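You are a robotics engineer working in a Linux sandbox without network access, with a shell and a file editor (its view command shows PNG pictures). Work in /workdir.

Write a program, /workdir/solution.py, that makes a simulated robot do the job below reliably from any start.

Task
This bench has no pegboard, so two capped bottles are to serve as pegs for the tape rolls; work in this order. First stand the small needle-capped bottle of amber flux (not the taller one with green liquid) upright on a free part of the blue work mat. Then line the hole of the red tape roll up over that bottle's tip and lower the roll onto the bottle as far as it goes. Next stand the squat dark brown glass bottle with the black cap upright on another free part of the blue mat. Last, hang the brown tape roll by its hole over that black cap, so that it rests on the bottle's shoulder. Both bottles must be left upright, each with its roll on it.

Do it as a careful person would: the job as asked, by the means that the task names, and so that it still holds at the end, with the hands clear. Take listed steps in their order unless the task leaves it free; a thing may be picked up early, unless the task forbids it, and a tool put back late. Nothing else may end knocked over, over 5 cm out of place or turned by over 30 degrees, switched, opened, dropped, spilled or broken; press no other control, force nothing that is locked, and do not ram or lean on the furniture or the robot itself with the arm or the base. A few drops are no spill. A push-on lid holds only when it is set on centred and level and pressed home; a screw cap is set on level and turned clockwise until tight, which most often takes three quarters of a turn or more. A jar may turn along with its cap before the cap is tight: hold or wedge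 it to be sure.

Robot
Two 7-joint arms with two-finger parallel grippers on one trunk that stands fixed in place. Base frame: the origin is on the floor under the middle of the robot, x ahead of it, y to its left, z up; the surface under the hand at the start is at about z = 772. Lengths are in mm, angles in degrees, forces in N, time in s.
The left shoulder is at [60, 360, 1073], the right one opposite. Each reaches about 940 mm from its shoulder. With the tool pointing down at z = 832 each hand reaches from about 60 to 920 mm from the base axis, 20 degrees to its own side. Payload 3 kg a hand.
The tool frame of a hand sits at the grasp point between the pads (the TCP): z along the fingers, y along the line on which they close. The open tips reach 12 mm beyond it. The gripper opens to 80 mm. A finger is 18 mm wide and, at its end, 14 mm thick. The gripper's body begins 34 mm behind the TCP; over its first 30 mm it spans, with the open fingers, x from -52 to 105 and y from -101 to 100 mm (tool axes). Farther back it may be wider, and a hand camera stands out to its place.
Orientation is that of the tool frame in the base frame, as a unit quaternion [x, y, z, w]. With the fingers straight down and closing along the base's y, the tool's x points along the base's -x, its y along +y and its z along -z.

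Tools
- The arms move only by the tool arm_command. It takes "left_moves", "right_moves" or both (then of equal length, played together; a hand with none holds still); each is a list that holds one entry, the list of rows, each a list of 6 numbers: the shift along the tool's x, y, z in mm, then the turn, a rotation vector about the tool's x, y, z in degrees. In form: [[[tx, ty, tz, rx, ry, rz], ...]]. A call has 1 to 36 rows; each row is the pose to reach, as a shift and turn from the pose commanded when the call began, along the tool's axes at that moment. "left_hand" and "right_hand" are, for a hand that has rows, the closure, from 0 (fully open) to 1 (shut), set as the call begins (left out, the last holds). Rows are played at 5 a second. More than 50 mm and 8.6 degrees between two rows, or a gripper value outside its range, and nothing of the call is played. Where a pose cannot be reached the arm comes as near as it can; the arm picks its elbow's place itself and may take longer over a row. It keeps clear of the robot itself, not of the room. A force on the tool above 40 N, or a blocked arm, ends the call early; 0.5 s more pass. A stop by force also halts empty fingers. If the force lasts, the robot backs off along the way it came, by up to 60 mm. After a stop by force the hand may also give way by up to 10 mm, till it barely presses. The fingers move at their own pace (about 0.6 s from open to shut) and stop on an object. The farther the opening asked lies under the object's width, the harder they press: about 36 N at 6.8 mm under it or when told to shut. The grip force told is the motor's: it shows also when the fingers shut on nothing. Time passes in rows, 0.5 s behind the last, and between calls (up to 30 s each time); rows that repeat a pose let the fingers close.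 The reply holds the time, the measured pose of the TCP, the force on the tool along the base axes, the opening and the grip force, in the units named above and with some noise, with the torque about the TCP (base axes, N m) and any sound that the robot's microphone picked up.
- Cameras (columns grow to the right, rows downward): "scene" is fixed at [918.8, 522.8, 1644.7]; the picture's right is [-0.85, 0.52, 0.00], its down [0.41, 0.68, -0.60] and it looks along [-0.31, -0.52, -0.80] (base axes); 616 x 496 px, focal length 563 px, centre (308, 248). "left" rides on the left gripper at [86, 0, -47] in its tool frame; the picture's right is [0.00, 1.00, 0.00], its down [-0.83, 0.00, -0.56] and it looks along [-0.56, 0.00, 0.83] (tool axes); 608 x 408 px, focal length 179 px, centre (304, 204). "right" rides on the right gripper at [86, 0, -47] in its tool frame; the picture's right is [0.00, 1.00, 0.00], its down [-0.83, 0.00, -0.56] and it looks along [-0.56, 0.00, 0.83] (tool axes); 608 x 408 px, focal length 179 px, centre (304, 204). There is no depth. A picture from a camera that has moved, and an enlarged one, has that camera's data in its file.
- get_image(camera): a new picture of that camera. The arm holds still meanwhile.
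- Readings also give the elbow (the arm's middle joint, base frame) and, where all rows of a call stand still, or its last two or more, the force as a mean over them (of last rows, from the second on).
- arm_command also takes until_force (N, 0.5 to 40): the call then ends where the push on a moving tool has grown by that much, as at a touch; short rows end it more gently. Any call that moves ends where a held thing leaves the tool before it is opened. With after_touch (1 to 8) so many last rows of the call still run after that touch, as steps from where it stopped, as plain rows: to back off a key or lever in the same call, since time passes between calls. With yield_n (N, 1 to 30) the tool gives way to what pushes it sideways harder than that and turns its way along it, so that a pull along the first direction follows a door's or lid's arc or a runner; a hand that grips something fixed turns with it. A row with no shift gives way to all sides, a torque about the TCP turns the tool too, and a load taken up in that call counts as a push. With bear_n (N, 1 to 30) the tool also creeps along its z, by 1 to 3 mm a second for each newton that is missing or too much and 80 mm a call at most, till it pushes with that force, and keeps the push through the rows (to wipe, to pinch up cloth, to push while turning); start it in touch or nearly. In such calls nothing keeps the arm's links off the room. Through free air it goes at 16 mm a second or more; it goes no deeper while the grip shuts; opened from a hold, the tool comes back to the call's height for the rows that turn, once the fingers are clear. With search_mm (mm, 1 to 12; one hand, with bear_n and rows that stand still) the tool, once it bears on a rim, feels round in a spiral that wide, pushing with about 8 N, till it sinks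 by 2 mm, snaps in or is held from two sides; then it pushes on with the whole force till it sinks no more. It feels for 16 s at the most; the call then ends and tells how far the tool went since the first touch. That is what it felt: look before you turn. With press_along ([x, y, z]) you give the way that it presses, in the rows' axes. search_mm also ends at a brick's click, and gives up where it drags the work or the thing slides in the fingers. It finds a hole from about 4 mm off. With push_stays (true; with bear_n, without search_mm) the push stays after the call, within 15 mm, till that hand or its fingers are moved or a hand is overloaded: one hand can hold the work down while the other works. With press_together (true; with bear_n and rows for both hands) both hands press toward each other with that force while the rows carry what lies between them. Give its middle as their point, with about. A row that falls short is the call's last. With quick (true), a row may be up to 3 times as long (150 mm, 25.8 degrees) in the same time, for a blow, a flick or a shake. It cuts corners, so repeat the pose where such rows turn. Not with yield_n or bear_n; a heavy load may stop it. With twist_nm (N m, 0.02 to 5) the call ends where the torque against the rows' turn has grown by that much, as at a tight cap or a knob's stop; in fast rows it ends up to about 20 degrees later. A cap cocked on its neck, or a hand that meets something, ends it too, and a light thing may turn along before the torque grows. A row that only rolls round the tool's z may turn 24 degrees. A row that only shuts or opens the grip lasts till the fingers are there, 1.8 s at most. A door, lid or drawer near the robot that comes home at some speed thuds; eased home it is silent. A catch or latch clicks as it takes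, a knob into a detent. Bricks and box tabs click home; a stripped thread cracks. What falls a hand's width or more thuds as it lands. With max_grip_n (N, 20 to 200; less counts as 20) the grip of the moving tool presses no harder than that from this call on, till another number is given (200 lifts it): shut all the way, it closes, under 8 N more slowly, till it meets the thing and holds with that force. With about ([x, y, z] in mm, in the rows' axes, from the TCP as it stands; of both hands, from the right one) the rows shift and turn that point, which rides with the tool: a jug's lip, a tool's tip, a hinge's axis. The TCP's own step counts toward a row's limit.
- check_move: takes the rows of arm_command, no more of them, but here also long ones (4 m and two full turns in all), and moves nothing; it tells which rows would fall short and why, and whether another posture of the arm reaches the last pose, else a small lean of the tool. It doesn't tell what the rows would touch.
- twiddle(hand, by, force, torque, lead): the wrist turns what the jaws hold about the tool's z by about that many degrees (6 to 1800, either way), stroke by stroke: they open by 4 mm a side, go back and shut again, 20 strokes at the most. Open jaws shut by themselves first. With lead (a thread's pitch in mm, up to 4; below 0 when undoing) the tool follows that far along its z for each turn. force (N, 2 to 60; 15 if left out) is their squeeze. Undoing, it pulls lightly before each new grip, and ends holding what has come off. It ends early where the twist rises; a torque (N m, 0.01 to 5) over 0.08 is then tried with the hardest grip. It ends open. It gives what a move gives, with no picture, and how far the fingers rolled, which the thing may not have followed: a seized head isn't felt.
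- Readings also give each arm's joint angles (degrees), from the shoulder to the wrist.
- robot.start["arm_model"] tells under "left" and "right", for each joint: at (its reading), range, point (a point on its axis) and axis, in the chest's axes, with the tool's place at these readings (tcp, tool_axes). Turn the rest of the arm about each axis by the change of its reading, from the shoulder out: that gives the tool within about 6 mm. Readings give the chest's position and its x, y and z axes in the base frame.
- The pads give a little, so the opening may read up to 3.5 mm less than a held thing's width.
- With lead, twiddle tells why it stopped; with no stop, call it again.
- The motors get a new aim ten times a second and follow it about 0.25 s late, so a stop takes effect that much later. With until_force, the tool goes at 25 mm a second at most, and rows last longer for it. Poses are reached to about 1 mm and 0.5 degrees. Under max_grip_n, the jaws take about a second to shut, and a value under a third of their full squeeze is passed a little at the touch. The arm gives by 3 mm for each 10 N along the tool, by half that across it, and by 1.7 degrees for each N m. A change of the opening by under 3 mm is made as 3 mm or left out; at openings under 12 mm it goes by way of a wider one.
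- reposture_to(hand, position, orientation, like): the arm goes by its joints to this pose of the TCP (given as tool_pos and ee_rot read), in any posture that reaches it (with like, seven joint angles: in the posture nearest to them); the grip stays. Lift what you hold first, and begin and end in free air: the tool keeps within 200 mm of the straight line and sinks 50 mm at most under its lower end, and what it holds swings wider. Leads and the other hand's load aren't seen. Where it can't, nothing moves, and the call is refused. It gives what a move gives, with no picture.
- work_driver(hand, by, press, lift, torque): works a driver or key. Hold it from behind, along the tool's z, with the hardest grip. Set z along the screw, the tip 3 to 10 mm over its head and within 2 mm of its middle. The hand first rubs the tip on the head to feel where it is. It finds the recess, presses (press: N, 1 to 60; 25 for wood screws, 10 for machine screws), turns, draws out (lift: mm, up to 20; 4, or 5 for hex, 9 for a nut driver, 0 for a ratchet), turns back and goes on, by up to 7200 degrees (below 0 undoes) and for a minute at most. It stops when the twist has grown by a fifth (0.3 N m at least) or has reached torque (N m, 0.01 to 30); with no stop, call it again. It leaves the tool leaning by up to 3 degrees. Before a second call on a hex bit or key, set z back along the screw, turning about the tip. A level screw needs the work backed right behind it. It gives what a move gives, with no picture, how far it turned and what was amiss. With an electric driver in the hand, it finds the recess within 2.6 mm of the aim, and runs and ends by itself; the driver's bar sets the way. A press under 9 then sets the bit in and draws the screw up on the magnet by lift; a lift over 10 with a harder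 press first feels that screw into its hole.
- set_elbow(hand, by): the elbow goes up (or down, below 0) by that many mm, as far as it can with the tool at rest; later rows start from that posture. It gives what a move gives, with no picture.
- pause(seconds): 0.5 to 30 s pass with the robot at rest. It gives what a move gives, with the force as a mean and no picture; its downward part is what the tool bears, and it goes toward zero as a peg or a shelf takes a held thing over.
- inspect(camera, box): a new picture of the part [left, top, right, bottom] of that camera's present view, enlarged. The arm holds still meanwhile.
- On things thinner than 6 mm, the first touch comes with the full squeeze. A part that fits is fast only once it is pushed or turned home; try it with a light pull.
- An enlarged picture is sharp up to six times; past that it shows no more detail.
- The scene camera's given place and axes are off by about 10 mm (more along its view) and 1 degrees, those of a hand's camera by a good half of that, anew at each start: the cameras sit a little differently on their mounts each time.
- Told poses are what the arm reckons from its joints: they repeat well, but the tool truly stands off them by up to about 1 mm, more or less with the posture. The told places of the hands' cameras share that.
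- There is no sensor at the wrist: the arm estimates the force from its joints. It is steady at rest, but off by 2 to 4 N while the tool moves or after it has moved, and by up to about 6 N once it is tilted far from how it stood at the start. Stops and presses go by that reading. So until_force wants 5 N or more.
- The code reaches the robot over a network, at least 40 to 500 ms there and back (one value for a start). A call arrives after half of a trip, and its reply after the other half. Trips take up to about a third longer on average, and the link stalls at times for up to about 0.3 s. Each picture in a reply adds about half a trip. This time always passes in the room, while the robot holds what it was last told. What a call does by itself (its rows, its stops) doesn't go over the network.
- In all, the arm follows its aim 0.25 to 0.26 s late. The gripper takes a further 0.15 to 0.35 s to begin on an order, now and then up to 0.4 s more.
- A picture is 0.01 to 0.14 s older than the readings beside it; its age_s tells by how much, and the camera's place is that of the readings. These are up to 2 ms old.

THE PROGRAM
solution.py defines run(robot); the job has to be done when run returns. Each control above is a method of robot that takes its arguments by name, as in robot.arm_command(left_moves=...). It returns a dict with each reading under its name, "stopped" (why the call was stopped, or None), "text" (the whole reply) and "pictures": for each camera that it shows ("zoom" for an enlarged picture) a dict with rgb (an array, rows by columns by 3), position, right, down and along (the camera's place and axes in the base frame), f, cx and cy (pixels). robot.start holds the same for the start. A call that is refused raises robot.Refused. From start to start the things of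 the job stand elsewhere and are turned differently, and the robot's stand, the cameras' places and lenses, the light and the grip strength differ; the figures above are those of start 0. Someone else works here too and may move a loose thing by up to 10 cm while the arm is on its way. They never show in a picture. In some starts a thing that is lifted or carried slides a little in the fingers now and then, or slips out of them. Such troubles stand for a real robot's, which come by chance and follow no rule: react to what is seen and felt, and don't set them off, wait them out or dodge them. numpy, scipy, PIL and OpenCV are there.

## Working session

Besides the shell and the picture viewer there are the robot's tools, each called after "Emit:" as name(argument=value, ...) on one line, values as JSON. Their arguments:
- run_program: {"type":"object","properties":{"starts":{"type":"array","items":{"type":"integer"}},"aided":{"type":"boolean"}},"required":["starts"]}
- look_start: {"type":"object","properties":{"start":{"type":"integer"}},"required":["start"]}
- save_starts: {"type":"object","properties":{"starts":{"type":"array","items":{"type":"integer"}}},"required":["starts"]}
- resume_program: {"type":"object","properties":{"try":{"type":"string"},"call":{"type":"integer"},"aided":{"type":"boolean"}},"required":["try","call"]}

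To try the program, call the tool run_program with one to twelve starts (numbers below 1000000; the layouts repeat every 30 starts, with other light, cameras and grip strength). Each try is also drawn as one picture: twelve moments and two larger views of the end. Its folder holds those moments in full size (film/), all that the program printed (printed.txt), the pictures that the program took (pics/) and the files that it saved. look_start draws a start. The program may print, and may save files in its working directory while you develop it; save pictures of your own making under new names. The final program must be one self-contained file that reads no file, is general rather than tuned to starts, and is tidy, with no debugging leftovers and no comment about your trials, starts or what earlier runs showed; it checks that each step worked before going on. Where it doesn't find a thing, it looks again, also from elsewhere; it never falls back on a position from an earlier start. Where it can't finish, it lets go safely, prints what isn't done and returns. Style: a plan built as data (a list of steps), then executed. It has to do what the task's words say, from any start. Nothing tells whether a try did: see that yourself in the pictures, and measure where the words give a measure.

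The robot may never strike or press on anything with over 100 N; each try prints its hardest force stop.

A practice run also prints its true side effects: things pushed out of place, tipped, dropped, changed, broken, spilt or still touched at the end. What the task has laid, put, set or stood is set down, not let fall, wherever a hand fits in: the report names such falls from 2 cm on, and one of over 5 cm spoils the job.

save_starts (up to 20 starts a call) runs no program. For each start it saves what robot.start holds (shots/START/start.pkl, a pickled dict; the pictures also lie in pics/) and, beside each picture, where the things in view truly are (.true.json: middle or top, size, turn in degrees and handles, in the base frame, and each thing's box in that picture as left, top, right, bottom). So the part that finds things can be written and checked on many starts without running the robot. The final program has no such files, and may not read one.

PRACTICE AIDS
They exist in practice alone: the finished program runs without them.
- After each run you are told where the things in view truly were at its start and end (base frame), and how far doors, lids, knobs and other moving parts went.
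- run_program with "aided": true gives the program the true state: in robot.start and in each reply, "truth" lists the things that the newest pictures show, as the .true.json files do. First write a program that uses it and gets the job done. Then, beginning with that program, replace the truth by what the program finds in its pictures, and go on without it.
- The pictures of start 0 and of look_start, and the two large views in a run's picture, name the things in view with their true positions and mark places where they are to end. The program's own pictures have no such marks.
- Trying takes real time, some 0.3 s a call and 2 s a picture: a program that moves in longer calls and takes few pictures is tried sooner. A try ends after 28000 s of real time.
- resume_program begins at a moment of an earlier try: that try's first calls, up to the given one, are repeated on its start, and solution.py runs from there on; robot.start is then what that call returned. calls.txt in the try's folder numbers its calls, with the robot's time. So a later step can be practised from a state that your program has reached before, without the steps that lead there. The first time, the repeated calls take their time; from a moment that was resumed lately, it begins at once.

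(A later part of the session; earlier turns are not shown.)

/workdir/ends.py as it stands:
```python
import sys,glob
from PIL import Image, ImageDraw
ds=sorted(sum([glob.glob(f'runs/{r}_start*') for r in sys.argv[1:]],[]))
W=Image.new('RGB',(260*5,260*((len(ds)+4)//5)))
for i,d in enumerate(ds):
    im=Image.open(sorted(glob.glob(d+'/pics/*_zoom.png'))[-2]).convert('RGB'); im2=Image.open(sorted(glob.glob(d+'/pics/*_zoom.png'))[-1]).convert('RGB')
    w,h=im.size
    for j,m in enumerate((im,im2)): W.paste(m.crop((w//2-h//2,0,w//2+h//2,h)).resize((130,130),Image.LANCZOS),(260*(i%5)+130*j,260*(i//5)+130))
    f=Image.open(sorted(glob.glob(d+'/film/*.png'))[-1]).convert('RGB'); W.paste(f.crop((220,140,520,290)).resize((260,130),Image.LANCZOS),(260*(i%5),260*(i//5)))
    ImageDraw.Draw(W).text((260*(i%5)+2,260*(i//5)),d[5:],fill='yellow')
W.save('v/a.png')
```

Emit:
run_program(starts=[124,456,787,1028,2049,4095,6021,8004,77779,500020])

```text
start 124: the program ran to its end; ended at 217 s after 104 calls; force stops 0; side effects: none; picture: runs/037_start124/film.png
truly, at the start (base frame, mm): flux bottle middle [882.0, -40.0, 786.0], turned -115.0 degrees; silicone work mat middle [700.0, 150.0, 763.0], turned -90.0 degrees; double sided tape roll middle [411.0, 201.0, 769.0], turned 132.0 degrees; primer bottle middle [410.0, -150.0, 775.0], turned -90.0 degrees; heat tape roll middle [446.0, 47.0, 772.0], turned 17.0 degrees; hot air hose middle [653.0, 409.0, 787.0]; bottle cap middle [410.0, -150.0, 790.0], turned -90.0 degrees; computer mouse middle [655.0, -227.0, 792.0], turned 4.0 degrees; scroll wheel middle [679.0, -226.0, 800.0], turned to 0.0 degrees (shut 0.0, open 360.0); magnet pin middle [722.0, 147.0, 776.0], turned -86.0 degrees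; right mouse button middle [680.0, -213.0, 797.0], slid to -0.0 (shut 0.0, open 1.0); left mouse button middle [682.0, -239.0, 797.0], slid to -0.0 (shut 0.0, open 1.0); magnet pin middle [761.0, 175.0, 776.0], turned -86.0 degrees; phone mainboard middle [761.0, 148.0, 776.0], turned -86.0 degrees; magnet pin middle [759.0, 121.0, 776.0], turned -86.0 degrees; magnet pin middle [799.0, 159.0, 776.0], turned -86.0 degrees
truly, at the end (base frame, mm): flux bottle middle [640.0, 212.0, 787.0], turned -137.0 degrees; silicone work mat middle [700.0, 150.0, 763.0], turned -90.0 degrees; double sided tape roll middle [638.0, 211.0, 772.0], turned 134.0 degrees; primer bottle middle [632.0, 88.0, 778.0], turned -38.0 degrees; heat tape roll middle [632.0, 88.0, 795.0], turned 24.0 degrees; bottle cap middle [632.0, 88.0, 793.0], turned -38.0 degrees; needle cap middle [637.0, 209.0, 814.0], turned -137.0 degrees; opening card middle [680.0, 16.0, 764.0], turned -20.0 degrees; tweezer leg middle [713.0, 74.0, 767.0], turned to -0.0 degrees (shut 0.0, open 5.0); tweezers middle [709.0, 67.0, 767.0], turned -159.0 degrees; magnet pin middle [722.0, 147.0, 776.0], turned -86.0 degrees; magnet pin middle [759.0, 121.0, 776.0], turned -86.0 degrees; phone mainboard middle [761.0, 148.0, 776.0], turned -86.0 degrees; magnet pin middle [761.0, 175.0, 776.0], turned -86.0 degrees; magnet pin middle [788.0, 123.0, 776.0], turned -86.0 degrees; wiping tissue middle [788.0, 43.0, 775.0], its own corners [[762.0, 86.0, 776.0], [748.0, 22.0, 772.0], [810.0, -3.0, 772.0], [832.0, 62.0, 769.0]], 86% lying open
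truly, parts that move: scroll wheel turns from 0 (shut) to 360 (open) degrees: 0 at the start, 0 to 0 on the way, 0 at the end; right mouse button slides from 0 (shut) to 1 (open) mm: -0 at the start, -0 to -0 on the way, -0 at the end; left mouse button slides from 0 (shut) to 1 (open) mm: -0 at the start, -0 to -0 on the way, -0 at the end; tweezer leg turns from 0 (shut) to 5 (open) degrees: -0 at the start, -0 to -0 on the way, -0 at the end; remover rod turns from 0 (shut) to 360 (open) degrees: 0 at the start, 0 to 0 on the way, 0 at the end; pgdn key slides from 0 (shut) to 2 (open) mm: -0 at the start, -0 to -0 on the way, -0 at the end; pgup key slides from 0 (shut) to 2 (open) mm: -0 at the start, -0 to -0 on the way, -0 at the end; right key slides from 0 (shut) to 2 (open) mm: -0 at the start, -0 to -0 on the way, -0 at the end

start 456: the program ran to its end; ended at 223 s after 129 calls; force stops 0; side effects: none; picture: runs/037_start456/film.png
truly, at the start (base frame, mm): flux bottle middle [882.0, -90.0, 786.0], turned -115.0 degrees; silicone work mat middle [700.0, 100.0, 763.0], turned -90.0 degrees; double sided tape roll middle [392.0, 94.0, 769.0], turned -48.0 degrees; primer bottle middle [410.0, -200.0, 775.0], turned -90.0 degrees; heat tape roll middle [482.0, -107.0, 772.0], turned 111.0 degrees; left mouse button middle [682.0, -289.0, 797.0], slid to -0.0 (shut 0.0, open 1.0); computer mouse middle [655.0, -277.0, 792.0], turned 4.0 degrees; right mouse button middle [680.0, -263.0, 797.0], slid to -0.0 (shut 0.0, open 1.0); magnet pin middle [722.0, 97.0, 776.0], turned -86.0 degrees; bottle cap middle [410.0, -200.0, 790.0], turned -90.0 degrees; mouse pad middle [748.0, -304.0, 774.0], turned -89.0 degrees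; hot air hose middle [653.0, 359.0, 787.0]; tweezer leg middle [713.0, 24.0, 767.0], turned to -0.0 degrees (shut 0.0, open 5.0); magnet pin middle [761.0, 125.0, 776.0], turned -86.0 degrees; tweezers middle [709.0, 17.0, 767.0], turned -159.0 degrees; phone mainboard middle [761.0, 98.0, 776.0], turned -86.0 degrees
truly, at the end (base frame, mm): flux bottle middle [639.0, 159.0, 787.0], turned -154.0 degrees; silicone work mat middle [700.0, 100.0, 763.0], turned -90.0 degrees; double sided tape roll middle [638.0, 158.0, 772.0], turned 27.0 degrees; primer bottle middle [626.0, 35.0, 778.0], turned -20.0 degrees; heat tape roll middle [627.0, 35.0, 794.0], turned 146.0 degrees; bottle cap middle [626.0, 35.0, 793.0], turned -20.0 degrees; needle cap middle [636.0, 158.0, 814.0], turned -154.0 degrees; opening card middle [680.0, -34.0, 764.0], turned -20.0 degrees; tweezer leg middle [713.0, 24.0, 767.0], turned to -0.0 degrees (shut 0.0, open 5.0); tweezers middle [709.0, 17.0, 767.0], turned -159.0 degrees; magnet pin middle [722.0, 97.0, 776.0], turned -86.0 degrees; magnet pin middle [759.0, 71.0, 776.0], turned -86.0 degrees; phone mainboard middle [761.0, 98.0, 776.0], turned -86.0 degrees; magnet pin middle [761.0, 125.0, 776.0], turned -86.0 degrees; magnet pin middle [788.0, 73.0, 776.0], turned -86.0 degrees; toothbrush middle [746.0, -91.0, 772.0], turned -4.0 degrees
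truly, parts that move: left mouse button slides from 0 (shut) to 1 (open) mm: -0 at the start, -0 to -0 on the way, -0 at the end; right mouse button slides from 0 (shut) to 1 (open) mm: -0 at the start, -0 to -0 on the way, -0 at the end; tweezer leg turns from 0 (shut) to 5 (open) degrees: -0 at the start, -0 to -0 on the way, -0 at the end; remover rod turns from 0 (shut) to 360 (open) degrees: 0 at the start, 0 to 0 on the way, 0 at the end; pgdn key slides from 0 (shut) to 2 (open) mm: -0 at the start, -0 to -0 on the way, -0 at the end; pgup key slides from 0 (shut) to 2 (open) mm: -0 at the start, -0 to -0 on the way, -0 at the end; right key slides from 0 (shut) to 2 (open) mm: -0 at the start, -0 to -0 on the way, -0 at the end; rshift key slides from 0 (shut) to 2 (open) mm: -0 at the start, -0 to -0 on the way, -0 at the end

start 787: the program ran to its end; ended at 255 s after 138 calls; force stops 0; side effects: none; picture: runs/037_start787/film.png
truly, at the start (base frame, mm): flux bottle middle [882.0, -40.0, 786.0], turned -115.0 degrees; silicone work mat middle [700.0, 150.0, 763.0], turned -90.0 degrees; double sided tape roll middle [500.0, 34.0, 769.0], turned 91.0 degrees; primer bottle middle [410.0, -150.0, 775.0], turned -90.0 degrees; heat tape roll middle [341.0, 10.0, 772.0], turned -100.0 degrees; right mouse button middle [680.0, -213.0, 797.0], slid to -0.0 (shut 0.0, open 1.0); left mouse button middle [682.0, -239.0, 797.0], slid to -0.0 (shut 0.0, open 1.0); computer mouse middle [655.0, -227.0, 792.0], turned 4.0 degrees; mouse pad middle [748.0, -254.0, 774.0], turned -89.0 degrees; glue remover middle [754.0, -124.0, 788.0], turned 9.0 degrees; bottle cap middle [410.0, -150.0, 790.0], turned -90.0 degrees; phone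 back cover middle [803.0, -227.0, 781.0], turned -94.0 degrees; precision screwdriver middle [740.0, -59.0, 772.0], turned -4.0 degrees; toothbrush middle [746.0, -41.0, 772.0], turned -4.0 degrees; hot air hose middle [653.0, 409.0, 787.0]; slim screwdriver middle [785.0, -79.0, 764.0], turned 0.0 degrees
truly, at the end (base frame, mm): flux bottle middle [639.0, 215.0, 787.0], turned -135.0 degrees; silicone work mat middle [700.0, 150.0, 763.0], turned -90.0 degrees; double sided tape roll middle [638.0, 213.0, 772.0], turned 168.0 degrees; primer bottle middle [631.0, 89.0, 778.0], turned -39.0 degrees; heat tape roll middle [632.0, 88.0, 794.0], turned -82.0 degrees; bottle cap middle [631.0, 89.0, 793.0], turned -39.0 degrees; needle cap middle [637.0, 212.0, 814.0], turned -135.0 degrees; opening card middle [680.0, 16.0, 764.0], turned -20.0 degrees; tweezer leg middle [713.0, 74.0, 767.0], turned to -0.0 degrees (shut 0.0, open 5.0); tweezers middle [709.0, 67.0, 767.0], turned -159.0 degrees; magnet pin middle [722.0, 147.0, 776.0], turned -86.0 degrees; magnet pin middle [759.0, 121.0, 776.0], turned -86.0 degrees; phone mainboard middle [761.0, 148.0, 776.0], turned -86.0 degrees; magnet pin middle [761.0, 175.0, 776.0], turned -86.0 degrees; magnet pin middle [788.0, 123.0, 776.0], turned -86.0 degrees; wiping tissue middle [789.0, 43.0, 775.0], its own corners [[762.0, 86.0, 776.0], [748.0, 22.0, 772.0], [810.0, -3.0, 772.0], [832.0, 62.0, 769.0]], 85% lying open
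truly, parts that move: right mouse button slides from 0 (shut) to 1 (open) mm: -0 at the start, -0 to -0 on the way, -0 at the end; left mouse button slides from 0 (shut) to 1 (open) mm: -0 at the start, -0 to -0 on the way, -0 at the end; remover rod turns from 0 (shut) to 360 (open) degrees: 0 at the start, 0 to 0 on the way, 0 at the end; tweezer leg turns from 0 (shut) to 5 (open) degrees: -0 at the start, -0 to -0 on the way, -0 at the end; pgdn key slides from 0 (shut) to 2 (open) mm: -0 at the start, -0 to -0 on the way, -0 at the end; pgup key slides from 0 (shut) to 2 (open) mm: -0 at the start, -0 to -0 on the way, -0 at the end; right key slides from 0 (shut) to 2 (open) mm: -0 at the start, -0 to -0 on the way, -0 at the end; rshift key slides from 0 (shut) to 2 (open) mm: -0 at the start, -0 to -0 on the way, -0 at the end

start 1028: the program ran to its end; ended at 238 s after 116 calls; force stops 0; side effects: none; picture: runs/037_start1028/film.png
truly, at the start (base frame, mm): flux bottle middle [882.0, 10.0, 786.0], turned -115.0 degrees; silicone work mat middle [700.0, 200.0, 763.0], turned -90.0 degrees; double sided tape roll middle [346.0, 121.0, 769.0], turned -89.0 degrees; primer bottle middle [410.0, -100.0, 775.0], turned -90.0 degrees; heat tape roll middle [432.0, 71.0, 772.0], turned 136.0 degrees; bottle cap middle [410.0, -100.0, 790.0], turned -90.0 degrees; magnet pin middle [722.0, 197.0, 776.0], turned -86.0 degrees; computer mouse middle [655.0, -177.0, 792.0], turned 4.0 degrees; scroll wheel middle [679.0, -176.0, 800.0], turned to 0.0 degrees (shut 0.0, open 360.0); left mouse button middle [682.0, -189.0, 797.0], slid to -0.0 (shut 0.0, open 1.0); right mouse button middle [680.0, -163.0, 797.0], slid to -0.0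 (shut 0.0, open 1.0); hot air hose middle [653.0, 459.0, 787.0]; magnet pin middle [761.0, 225.0, 776.0], turned -86.0 degrees; tweezer leg middle [713.0, 124.0, 767.0], turned to -0.0 degrees (shut 0.0, open 5.0); tweezers middle [709.0, 117.0, 767.0], turned -159.0 degrees; phone mainboard middle [761.0, 198.0, 776.0], turned -86.0 degrees
truly, at the end (base frame, mm): flux bottle middle [622.0, 259.0, 787.0], turned -134.0 degrees; silicone work mat middle [700.0, 200.0, 763.0], turned -90.0 degrees; double sided tape roll middle [621.0, 257.0, 772.0], turned -75.0 degrees; primer bottle middle [626.0, 135.0, 778.0], turned -50.0 degrees; heat tape roll middle [626.0, 135.0, 794.0], turned 138.0 degrees; bottle cap middle [626.0, 135.0, 793.0], turned -50.0 degrees; needle cap middle [620.0, 257.0, 814.0], turned -134.0 degrees; opening card middle [680.0, 66.0, 764.0], turned -20.0 degrees; tweezer leg middle [713.0, 124.0, 767.0], turned to -0.0 degrees (shut 0.0, open 5.0); tweezers middle [709.0, 117.0, 767.0], turned -159.0 degrees; magnet pin middle [722.0, 197.0, 776.0], turned -86.0 degrees; magnet pin middle [759.0, 171.0, 776.0], turned -86.0 degrees; phone mainboard middle [761.0, 198.0, 776.0], turned -86.0 degrees; magnet pin middle [761.0, 225.0, 776.0], turned -86.0 degrees; magnet pin middle [788.0, 173.0, 776.0], turned -86.0 degrees; toothbrush middle [746.0, 9.0, 772.0], turned -4.0 degrees
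truly, parts that move: scroll wheel turns from 0 (shut) to 360 (open) degrees: 0 at the start, 0 to 0 on the way, 0 at the end; left mouse button slides from 0 (shut) to 1 (open) mm: -0 at the start, -0 to -0 on the way, -0 at the end; right mouse button slides from 0 (shut) to 1 (open) mm: -0 at the start, -0 to -0 on the way, -0 at the end; tweezer leg turns from 0 (shut) to 5 (open) degrees: -0 at the start, -0 to -0 on the way, -0 at the end; remover rod turns from 0 (shut) to 360 (open) degrees: 0 at the start, 0 to 0 on the way, 0 at the end; pgdn key slides from 0 (shut) to 2 (open) mm: -0 at the start, -0 to -0 on the way, -0 at the end; pgup key slides from 0 (shut) to 2 (open) mm: -0 at the start, -0 to -0 on the way, -0 at the end; right key slides from 0 (shut) to 2 (open) mm: -0 at the start, -0 to -0 on the way, -0 at the end

start 2049: the program ran to its end; ended at 195 s after 104 calls; force stops 0; side effects: none; picture: runs/037_start2049/film.png
truly, at the start (base frame, mm): flux bottle middle [882.0, -90.0, 786.0], turned -115.0 degrees; silicone work mat middle [700.0, 100.0, 763.0], turned -90.0 degrees; double sided tape roll middle [470.0, 103.0, 769.0], turned -139.0 degrees; primer bottle middle [410.0, -200.0, 775.0], turned -90.0 degrees; heat tape roll middle [345.0, -52.0, 772.0], turned -70.0 degrees; bottle cap middle [410.0, -200.0, 790.0], turned -90.0 degrees; hot air hose middle [652.0, 360.0, 787.0]; magnet pin middle [722.0, 97.0, 776.0], turned -86.0 degrees; magnet pin middle [761.0, 125.0, 776.0], turned -86.0 degrees; computer mouse middle [655.0, -277.0, 792.0], turned 4.0 degrees; air knob middle [850.0, 363.0, 844.0], turned to 135.0 degrees (shut 0.0, open 270.0); phone mainboard middle [761.0, 98.0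, 776.0], turned -86.0 degrees; right mouse button middle [680.0, -263.0, 797.0], slid to -0.0 (shut 0.0, open 1.0); left mouse button middle [682.0, -289.0, 797.0], slid to -0.0 (shut 0.0, open 1.0); magnet pin middle [759.0, 71.0, 776.0], turned -86.0 degrees; magnet pin middle [799.0, 109.0, 776.0], turned -86.0 degrees
truly, at the end (base frame, mm): flux bottle middle [640.0, 161.0, 787.0], turned -127.0 degrees; silicone work mat middle [700.0, 100.0, 763.0], turned -90.0 degrees; double sided tape roll middle [640.0, 159.0, 772.0], turned -100.0 degrees; primer bottle middle [625.0, 36.0, 778.0], turned -19.0 degrees; heat tape roll middle [625.0, 35.0, 794.0], turned -37.0 degrees; bottle cap middle [625.0, 36.0, 793.0], turned -19.0 degrees; needle cap middle [638.0, 158.0, 814.0], turned -127.0 degrees; opening card middle [680.0, -34.0, 764.0], turned -20.0 degrees; tweezer leg middle [713.0, 24.0, 767.0], turned to -0.0 degrees (shut 0.0, open 5.0); tweezers middle [709.0, 18.0, 767.0], turned -159.0 degrees; magnet pin middle [722.0, 97.0, 776.0], turned -86.0 degrees; magnet pin middle [759.0, 71.0, 776.0], turned -86.0 degrees; phone mainboard middle [761.0, 98.0, 776.0], turned -86.0 degrees; magnet pin middle [761.0, 125.0, 776.0], turned -86.0 degrees; magnet pin middle [788.0, 73.0, 776.0], turned -86.0 degrees; toothbrush middle [746.0, -91.0, 772.0], turned -4.0 degrees
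truly, parts that move: air knob turns from 0 (shut) to 270 (open) degrees: 135 at the start, 135 to 135 on the way, 135 at the end; right mouse button slides from 0 (shut) to 1 (open) mm: -0 at the start, -0 to -0 on the way, -0 at the end; left mouse button slides from 0 (shut) to 1 (open) mm: -0 at the start, -0 to -0 on the way, -0 at the end; tweezer leg turns from 0 (shut) to 5 (open) degrees: -0 at the start, -0 to -0 on the way, -0 at the end; remover rod turns from 0 (shut) to 360 (open) degrees: 0 at the start, 0 to 0 on the way, 0 at the end; pgdn key slides from 0 (shut) to 2 (open) mm: -0 at the start, -0 to -0 on the way, -0 at the end; pgup key slides from 0 (shut) to 2 (open) mm: -0 at the start, -0 to -0 on the way, -0 at the end; right key slides from 0 (shut) to 2 (open) mm: -0 at the start, -0 to -0 on the way, -0 at the end

start 4095: the program ran to its end; ended at 274 s after 160 calls; force stops 0; side effects: none; picture: runs/037_start4095/film.png
truly, at the start (base frame, mm): flux bottle middle [882.0, -40.0, 786.0], turned -115.0 degrees; silicone work mat middle [700.0, 150.0, 763.0], turned -90.0 degrees; double sided tape roll middle [443.0, 183.0, 769.0], turned -169.0 degrees; primer bottle middle [410.0, -150.0, 775.0], turned -90.0 degrees; heat tape roll middle [351.0, -5.0, 772.0], turned 46.0 degrees; bottle cap middle [410.0, -150.0, 790.0], turned -90.0 degrees; computer mouse middle [655.0, -227.0, 792.0], turned 4.0 degrees; right mouse button middle [680.0, -213.0, 797.0], slid to -0.0 (shut 0.0, open 1.0); left mouse button middle [682.0, -239.0, 797.0], slid to -0.0 (shut 0.0, open 1.0); glue remover middle [754.0, -124.0, 788.0], turned 9.0 degrees; magnet pin middle [722.0, 147.0, 776.0], turned -86.0 degrees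; mouse pad middle [748.0, -254.0, 774.0], turned -89.0 degrees; magnet pin middle [761.0, 175.0, 776.0], turned -86.0 degrees; phone mainboard middle [761.0, 148.0, 776.0], turned -86.0 degrees; magnet pin middle [759.0, 121.0, 776.0], turned -86.0 degrees; opening card middle [680.0, 16.0, 764.0], turned -20.0 degrees
truly, at the end (base frame, mm): flux bottle middle [641.0, 208.0, 787.0], turned -148.0 degrees; silicone work mat middle [700.0, 150.0, 763.0], turned -90.0 degrees; double sided tape roll middle [641.0, 208.0, 772.0], turned -116.0 degrees; primer bottle middle [624.0, 84.0, 778.0], turned -38.0 degrees; heat tape roll middle [624.0, 84.0, 794.0], turned 65.0 degrees; bottle cap middle [624.0, 84.0, 793.0], turned -38.0 degrees; needle cap middle [638.0, 206.0, 814.0], turned -148.0 degrees; opening card middle [680.0, 16.0, 764.0], turned -20.0 degrees; tweezer leg middle [713.0, 74.0, 767.0], turned to -0.0 degrees (shut 0.0, open 5.0); tweezers middle [709.0, 67.0, 767.0], turned -159.0 degrees; magnet pin middle [722.0, 147.0, 776.0], turned -85.0 degrees; magnet pin middle [759.0, 121.0, 776.0], turned -85.0 degrees; phone mainboard middle [761.0, 148.0, 776.0], turned -85.0 degrees; magnet pin middle [761.0, 175.0, 776.0], turned -85.0 degrees; magnet pin middle [788.0, 123.0, 776.0], turned -85.0 degrees; toothbrush middle [746.0, -41.0, 772.0], turned -4.0 degrees
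truly, parts that move: right mouse button slides from 0 (shut) to 1 (open) mm: -0 at the start, -0 to -0 on the way, -0 at the end; left mouse button slides from 0 (shut) to 1 (open) mm: -0 at the start, -0 to -0 on the way, -0 at the end; tweezer leg turns from 0 (shut) to 5 (open) degrees: -0 at the start, -0 to -0 on the way, -0 at the end; remover rod turns from 0 (shut) to 360 (open) degrees: 0 at the start, 0 to 0 on the way, 0 at the end; pgdn key slides from 0 (shut) to 2 (open) mm: -0 at the start, -0 to -0 on the way, -0 at the end; pgup key slides from 0 (shut) to 2 (open) mm: -0 at the start, -0 to -0 on the way, -0 at the end; right key slides from 0 (shut) to 2 (open) mm: -0 at the start, -0 to -0 on the way, -0 at the end; rshift key slides from 0 (shut) to 2 (open) mm: -0 at the start, -0 to -0 on the way, -0 at the end

start 6021: the program ran to its end; ended at 192 s after 104 calls; force stops 0; side effects: none; picture: runs/037_start6021/film.png
truly, at the start (base frame, mm): flux bottle middle [882.0, -90.0, 786.0], turned -115.0 degrees; silicone work mat middle [700.0, 100.0, 763.0], turned -90.0 degrees; double sided tape roll middle [303.0, -44.0, 769.0], turned -21.0 degrees; primer bottle middle [410.0, -200.0, 775.0], turned -90.0 degrees; heat tape roll middle [467.0, -119.0, 772.0], turned -176.0 degrees; bottle cap middle [410.0, -200.0, 790.0], turned -90.0 degrees; computer mouse middle [655.0, -277.0, 792.0], turned 4.0 degrees; left mouse button middle [682.0, -289.0, 797.0], slid to -0.0 (shut 0.0, open 1.0); right mouse button middle [680.0, -263.0, 797.0], slid to -0.0 (shut 0.0, open 1.0); magnet pin middle [722.0, 97.0, 776.0], turned -86.0 degrees; hot air hose middle [653.0, 359.0, 787.0]; magnet pin middle [761.0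, 125.0, 776.0], turned -86.0 degrees; tweezer leg middle [713.0, 24.0, 767.0], turned to -0.0 degrees (shut 0.0, open 5.0); tweezers middle [709.0, 17.0, 767.0], turned -159.0 degrees; phone mainboard middle [761.0, 98.0, 776.0], turned -86.0 degrees; magnet pin middle [759.0, 71.0, 776.0], turned -86.0 degrees
truly, at the end (base frame, mm): flux bottle middle [640.0, 165.0, 787.0], turned -125.0 degrees; silicone work mat middle [700.0, 100.0, 763.0], turned -90.0 degrees; double sided tape roll middle [638.0, 163.0, 772.0], turned 89.0 degrees; primer bottle middle [623.0, 41.0, 778.0], turned -19.0 degrees; heat tape roll middle [623.0, 41.0, 794.0], turned -141.0 degrees; bottle cap middle [623.0, 41.0, 793.0], turned -19.0 degrees; needle cap middle [638.0, 162.0, 814.0], turned -125.0 degrees; opening card middle [680.0, -34.0, 764.0], turned -20.0 degrees; tweezer leg middle [713.0, 24.0, 767.0], turned to -0.0 degrees (shut 0.0, open 5.0); magnet pin middle [722.0, 97.0, 776.0], turned -86.0 degrees; tweezers middle [709.0, 17.0, 767.0], turned -159.0 degrees; magnet pin middle [759.0, 71.0, 776.0], turned -86.0 degrees; phone mainboard middle [761.0, 98.0, 776.0], turned -86.0 degrees; magnet pin middle [761.0, 125.0, 776.0], turned -86.0 degrees; magnet pin middle [788.0, 73.0, 776.0], turned -86.0 degrees; wiping tissue middle [788.0, -7.0, 775.0], its own corners [[762.0, 36.0, 776.0], [748.0, -28.0, 772.0], [810.0, -53.0, 772.0], [832.0, 12.0, 769.0]], 86% lying open
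truly, parts that move: left mouse button slides from 0 (shut) to 1 (open) mm: -0 at the start, -0 to -0 on the way, -0 at the end; right mouse button slides from 0 (shut) to 1 (open) mm: -0 at the start, -0 to -0 on the way, -0 at the end; tweezer leg turns from 0 (shut) to 5 (open) degrees: -0 at the start, -0 to -0 on the way, -0 at the end; remover rod turns from 0 (shut) to 360 (open) degrees: 0 at the start, 0 to 0 on the way, 0 at the end; pgdn key slides from 0 (shut) to 2 (open) mm: -0 at the start, -0 to -0 on the way, -0 at the end; pgup key slides from 0 (shut) to 2 (open) mm: -0 at the start, -0 to -0 on the way, -0 at the end; right key slides from 0 (shut) to 2 (open) mm: -0 at the start, -0 to -0 on the way, -0 at the end; rshift key slides from 0 (shut) to 2 (open) mm: -0 at the start, -0 to -0 on the way, -0 at the end

start 8004: the program ran to its end; ended at 211 s after 116 calls; force stops 0; side effects: none; picture: runs/037_start8004/film.png
truly, at the start (base frame, mm): flux bottle middle [882.0, 10.0, 786.0], turned -115.0 degrees; silicone work mat middle [700.0, 200.0, 763.0], turned -90.0 degrees; double sided tape roll middle [501.0, 199.0, 769.0], turned 177.0 degrees; primer bottle middle [410.0, -100.0, 775.0], turned -90.0 degrees; heat tape roll middle [321.0, 41.0, 772.0], turned 172.0 degrees; computer mouse middle [655.0, -177.0, 792.0], turned 4.0 degrees; bottle cap middle [410.0, -100.0, 790.0], turned -90.0 degrees; scroll wheel middle [679.0, -176.0, 800.0], turned to 0.0 degrees (shut 0.0, open 360.0); left mouse button middle [682.0, -189.0, 797.0], slid to -0.0 (shut 0.0, open 1.0); right mouse button middle [680.0, -163.0, 797.0], slid to -0.0 (shut 0.0, open 1.0); hot air hose middle [653.0, 459.0, 787.0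]; magnet pin middle [722.0, 197.0, 776.0], turned -86.0 degrees; magnet pin middle [761.0, 225.0, 776.0], turned -86.0 degrees; tweezer leg middle [713.0, 124.0, 767.0], turned to -0.0 degrees (shut 0.0, open 5.0); tweezers middle [709.0, 117.0, 767.0], turned -159.0 degrees; phone mainboard middle [761.0, 198.0, 776.0], turned -86.0 degrees
truly, at the end (base frame, mm): flux bottle middle [625.0, 262.0, 787.0], turned -126.0 degrees; silicone work mat middle [700.0, 200.0, 763.0], turned -90.0 degrees; double sided tape roll middle [623.0, 260.0, 772.0], turned -122.0 degrees; primer bottle middle [637.0, 135.0, 778.0], turned -56.0 degrees; heat tape roll middle [637.0, 135.0, 794.0], turned -174.0 degrees; bottle cap middle [637.0, 135.0, 793.0], turned -56.0 degrees; needle cap middle [623.0, 259.0, 814.0], turned -126.0 degrees; opening card middle [680.0, 66.0, 764.0], turned -20.0 degrees; tweezer leg middle [713.0, 124.0, 767.0], turned to -0.0 degrees (shut 0.0, open 5.0); tweezers middle [709.0, 117.0, 767.0], turned -159.0 degrees; magnet pin middle [722.0, 197.0, 776.0], turned -86.0 degrees; magnet pin middle [759.0, 171.0, 776.0], turned -86.0 degrees; phone mainboard middle [761.0, 198.0, 776.0], turned -86.0 degrees; magnet pin middle [761.0, 225.0, 776.0], turned -86.0 degrees; magnet pin middle [788.0, 173.0, 776.0], turned -86.0 degrees; wiping tissue middle [789.0, 93.0, 775.0], its own corners [[762.0, 136.0, 776.0], [748.0, 72.0, 772.0], [810.0, 47.0, 772.0], [832.0, 112.0, 769.0]], 86% lying open
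truly, parts that move: scroll wheel turns from 0 (shut) to 360 (open) degrees: 0 at the start, 0 to 0 on the way, 0 at the end; left mouse button slides from 0 (shut) to 1 (open) mm: -0 at the start, -0 to -0 on the way, -0 at the end; right mouse button slides from 0 (shut) to 1 (open) mm: -0 at the start, -0 to -0 on the way, -0 at the end; tweezer leg turns from 0 (shut) to 5 (open) degrees: -0 at the start, -0 to -0 on the way, -0 at the end; remover rod turns from 0 (shut) to 360 (open) degrees: 0 at the start, 0 to 0 on the way, 0 at the end; pgdn key slides from 0 (shut) to 2 (open) mm: -0 at the start, -0 to -0 on the way, -0 at the end; pgup key slides from 0 (shut) to 2 (open) mm: -0 at the start, -0 to -0 on the way, -0 at the end; right key slides from 0 (shut) to 2 (open) mm: -0 at the start, -0 to -0 on the way, -0 at the end

start 77779: the program ran to its end; ended at 263 s after 122 calls; force stops 0; side effects: none; picture: runs/037_start77779/film.png
truly, at the start (base frame, mm): flux bottle middle [882.0, -40.0, 786.0], turned -115.0 degrees; silicone work mat middle [700.0, 150.0, 763.0], turned -90.0 degrees; double sided tape roll middle [432.0, 137.0, 769.0], turned -178.0 degrees; primer bottle middle [410.0, -150.0, 775.0], turned -90.0 degrees; heat tape roll middle [342.0, -53.0, 772.0], turned 129.0 degrees; scroll wheel middle [679.0, -226.0, 800.0], turned to 0.0 degrees (shut 0.0, open 360.0); left mouse button middle [682.0, -239.0, 797.0], slid to -0.0 (shut 0.0, open 1.0); right mouse button middle [680.0, -213.0, 797.0], slid to -0.0 (shut 0.0, open 1.0); computer mouse middle [655.0, -227.0, 792.0], turned 4.0 degrees; mouse pad middle [748.0, -254.0, 774.0], turned -89.0 degrees; glue remover middle [754.0, -124.0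, 788.0], turned 9.0 degrees; phone back cover middle [803.0, -227.0, 781.0], turned -94.0 degrees; bottle cap middle [410.0, -150.0, 790.0], turned -90.0 degrees; iron cord middle [821.0, -397.0, 785.0]; solder mask syringe middle [861.0, -318.0, 784.0], turned 28.0 degrees; magnet pin middle [722.0, 147.0, 776.0], turned -86.0 degrees
truly, at the end (base frame, mm): flux bottle middle [639.0, 210.0, 787.0], turned -133.0 degrees; silicone work mat middle [700.0, 150.0, 763.0], turned -90.0 degrees; double sided tape roll middle [638.0, 208.0, 772.0], turned -107.0 degrees; primer bottle middle [627.0, 85.0, 778.0], turned -38.0 degrees; heat tape roll middle [627.0, 85.0, 795.0], turned 166.0 degrees; bottle cap middle [627.0, 85.0, 793.0], turned -38.0 degrees; needle cap middle [637.0, 207.0, 814.0], turned -133.0 degrees; opening card middle [680.0, 16.0, 764.0], turned -20.0 degrees; tweezer leg middle [713.0, 74.0, 767.0], turned to -0.0 degrees (shut 0.0, open 5.0); tweezers middle [709.0, 68.0, 767.0], turned -159.0 degrees; magnet pin middle [722.0, 147.0, 776.0], turned -86.0 degrees; magnet pin middle [759.0, 121.0, 776.0], turned -86.0 degrees; phone mainboard middle [761.0, 148.0, 776.0], turned -86.0 degrees; magnet pin middle [761.0, 175.0, 776.0], turned -86.0 degrees; magnet pin middle [788.0, 123.0, 776.0], turned -86.0 degrees; toothbrush middle [746.0, -41.0, 772.0], turned -4.0 degrees
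truly, parts that move: scroll wheel turns from 0 (shut) to 360 (open) degrees: 0 at the start, 0 to 0 on the way, 0 at the end; left mouse button slides from 0 (shut) to 1 (open) mm: -0 at the start, -0 to -0 on the way, -0 at the end; right mouse button slides from 0 (shut) to 1 (open) mm: -0 at the start, -0 to -0 on the way, -0 at the end; tweezer leg turns from 0 (shut) to 5 (open) degrees: -0 at the start, -0 to -0 on the way, -0 at the end; remover rod turns from 0 (shut) to 360 (open) degrees: 0 at the start, 0 to 0 on the way, 0 at the end; pgdn key slides from 0 (shut) to 2 (open) mm: -0 at the start, -0 to -0 on the way, -0 at the end; pgup key slides from 0 (shut) to 2 (open) mm: -0 at the start, -0 to -0 on the way, -0 at the end; right key slides from 0 (shut) to 2 (open) mm: -0 at the start, -0 to -0 on the way, -0 at the end

start 500020: the program ran to its end; ended at 323 s after 167 calls; force stops 0; side effects: none; picture: runs/037_start500020/film.png
truly, at the start (base frame, mm): flux bottle middle [882.0, -40.0, 786.0], turned -115.0 degrees; silicone work mat middle [700.0, 150.0, 763.0], turned -90.0 degrees; double sided tape roll middle [365.0, 77.0, 769.0], turned -29.0 degrees; primer bottle middle [410.0, -150.0, 775.0], turned -90.0 degrees; heat tape roll middle [315.0, -83.0, 772.0], turned -130.0 degrees; computer mouse middle [655.0, -227.0, 792.0], turned 4.0 degrees; left mouse button middle [682.0, -239.0, 797.0], slid to -0.0 (shut 0.0, open 1.0); right mouse button middle [680.0, -213.0, 797.0], slid to -0.0 (shut 0.0, open 1.0); bottle cap middle [410.0, -150.0, 790.0], turned -90.0 degrees; mouse pad middle [748.0, -254.0, 774.0], turned -89.0 degrees; glue remover middle [754.0, -124.0, 788.0], turned 9.0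 degrees; phone back cover middle [803.0, -227.0, 781.0], turned -94.0 degrees; iron cord middle [821.0, -397.0, 785.0]; hot air hose middle [652.0, 410.0, 787.0]; magnet pin middle [722.0, 147.0, 776.0], turned -86.0 degrees; solder mask syringe middle [861.0, -318.0, 784.0], turned 28.0 degrees
truly, at the end (base frame, mm): flux bottle middle [636.0, 208.0, 787.0], turned -157.0 degrees; silicone work mat middle [700.0, 150.0, 763.0], turned -90.0 degrees; double sided tape roll middle [638.0, 208.0, 772.0], turned 53.0 degrees; primer bottle middle [624.0, 84.0, 778.0], turned -38.0 degrees; heat tape roll middle [624.0, 84.0, 795.0], turned -94.0 degrees; bottle cap middle [624.0, 84.0, 793.0], turned -38.0 degrees; needle cap middle [633.0, 206.0, 814.0], turned -157.0 degrees; opening card middle [680.0, 16.0, 764.0], turned -20.0 degrees; tweezer leg middle [713.0, 74.0, 767.0], turned to -0.0 degrees (shut 0.0, open 5.0); tweezers middle [709.0, 67.0, 767.0], turned -159.0 degrees; magnet pin middle [722.0, 147.0, 776.0], turned -85.0 degrees; magnet pin middle [759.0, 121.0, 776.0], turned -85.0 degrees; phone mainboard middle [761.0, 148.0, 776.0], turned -85.0 degrees; magnet pin middle [761.0, 175.0, 776.0], turned -85.0 degrees; magnet pin middle [788.0, 123.0, 776.0], turned -85.0 degrees; toothbrush middle [746.0, -41.0, 772.0], turned -4.0 degrees
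truly, parts that move: left mouse button slides from 0 (shut) to 1 (open) mm: -0 at the start, -0 to -0 on the way, -0 at the end; right mouse button slides from 0 (shut) to 1 (open) mm: -0 at the start, -0 to -0 on the way, -0 at the end; tweezer leg turns from 0 (shut) to 5 (open) degrees: -0 at the start, -0 to -0 on the way, -0 at the end; remover rod turns from 0 (shut) to 360 (open) degrees: 0 at the start, 0 to 0 on the way, 0 at the end; pgdn key slides from 0 (shut) to 2 (open) mm: -0 at the start, -0 to -0 on the way, -0 at the end; pgup key slides from 0 (shut) to 2 (open) mm: -0 at the start, -0 to -0 on the way, -0 at the end; right key slides from 0 (shut) to 2 (open) mm: -0 at the start, -0 to -0 on the way, -0 at the end; rshift key slides from 0 (shut) to 2 (open) mm: -0 at the start, -0 to -0 on the way, -0 at the end
hang the red roll on the flux bottle: stopped in row 4 (right hand): the held thing left the tool; the commanded pose is now the measured one
```

```bash
cd /workdir && cmp solution.py final_v3.py && echo same && wc -l solution.py && grep -nE "open\(|NOTE|debug|truth|pickle|imwrite|\.save\(" solution.py; python3 -c "import ast;ast.parse(open('solution.py').read());print('parses')"; python3 ends.py 037 && ls -la v/a.png
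```

```text
same
1192 solution.py
parses
-rw-r--r-- 1 agent agent 993776 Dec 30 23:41 v/a.png
```

View /workdir/v/a.png

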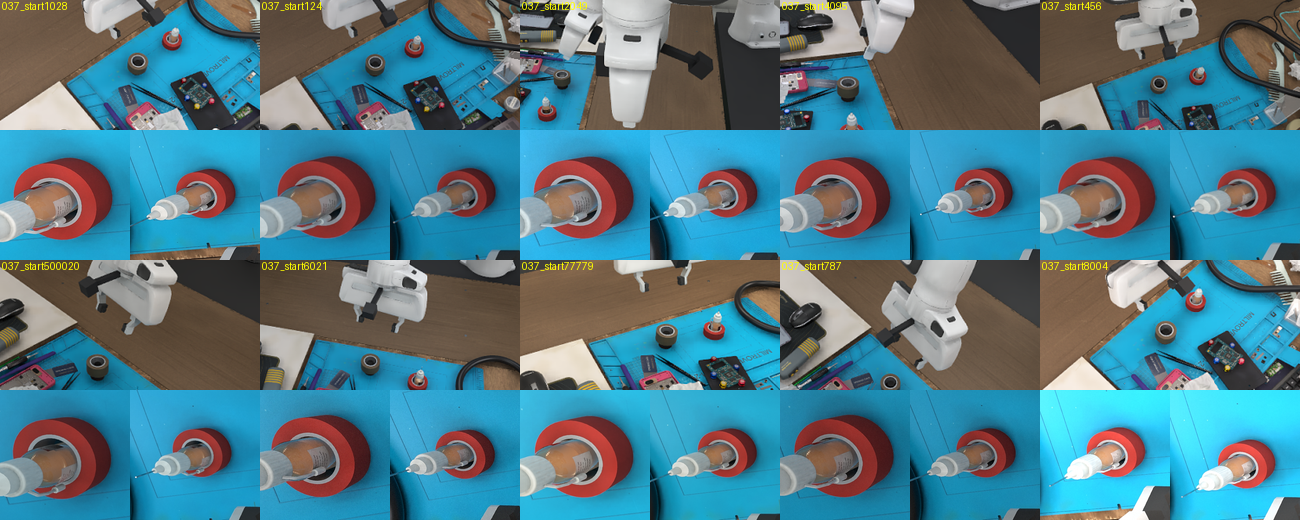

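```bash
cd /workdir && cat ends.py | head -40; ls; grep -nE "#" solution.py | head -80
```

```text
import sys,glob
from PIL import Image, ImageDraw
ds=sorted(sum([glob.glob(f'runs/{r}_start*') for r in sys.argv[1:]],[]))
W=Image.new('RGB',(260*5,260*((len(ds)+4)//5)))
for i,d in enumerate(ds):
    im=Image.open(sorted(glob.glob(d+'/pics/*_zoom.png'))[-2]).convert('RGB'); im2=Image.open(sorted(glob.glob(d+'/pics/*_zoom.png'))[-1]).convert('RGB')
    w,h=im.size
    for j,m in enumerate((im,im2)): W.paste(m.crop((w//2-h//2,0,w//2+h//2,h)).resize((130,130),Image.LANCZOS),(260*(i%5)+130*j,260*(i//5)+130))
    f=Image.open(sorted(glob.glob(d+'/film/*.png'))[-1]).convert('RGB'); W.paste(f.crop((220,140,520,290)).resize((260,130),Image.LANCZOS),(260*(i%5),260*(i//5)))
    ImageDraw.Draw(W).text((260*(i%5)+2,260*(i//5)),d[5:],fill='yellow')
W.save('v/a.png')
__pycache__
body.py
build.sh
cal.py
cand.pkl
dbg.py
drops_off.json
e1.py
e2.py
e3.py
e4.py
e5.py
e6.py
ed.py
ends.py
final_v1.py
final_v2.py
final_v3.py
kin.py
kin0.py
lv.py
m0.py
mont.py
p0_head.py
p1_v5.py
p1_vision.py
p2_motion.py
p2_v3.py
p2_v4.py
p2_v5.py
p3_job.py
p3_old.py
p3_v3.py
p3_v4.py
p3_v5.py
p3_v6.py
pics
pv.py
rep.py
runs
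shots
solution.py
st.py
st2.py
start0
t1.py
t2.py
t3.py
t4.py
tab.py
tb.py
tv.py
tv1.py
tv10.py
tv11.py
tv12.py
tv13.py
tv14.py
tv15.py
tv2.py
tv3.py
tv4.py
tv5.py
tv6.py
tv7.py
tv8.py
tv9.py
v
x1.py
x2.py
x3.py
x4.py
x5.py
xlib.py
xr.py
60:# ---------------------------------------------------------------- the things
114:# ---------------------------------------------------------------- pictures
201:# ---------------------------------------------------------------- matching a thing to pictures
389:# ---------------------------------------------------------------- the bench
447:# ---------------------------------------------------------------- the arm
594:# ---------------------------------------------------------------- the plan
639:# ---------------------------------------------------------------- finding things
767:# ---------------------------------------------------------------- doing the steps
785:    # ---- getting about
829:    # ---- taking hold
904:    # ---- carrying
994:    # ---- the two kinds of step
1091:    # ---- checking
1128:    # ---- one go at a step
```

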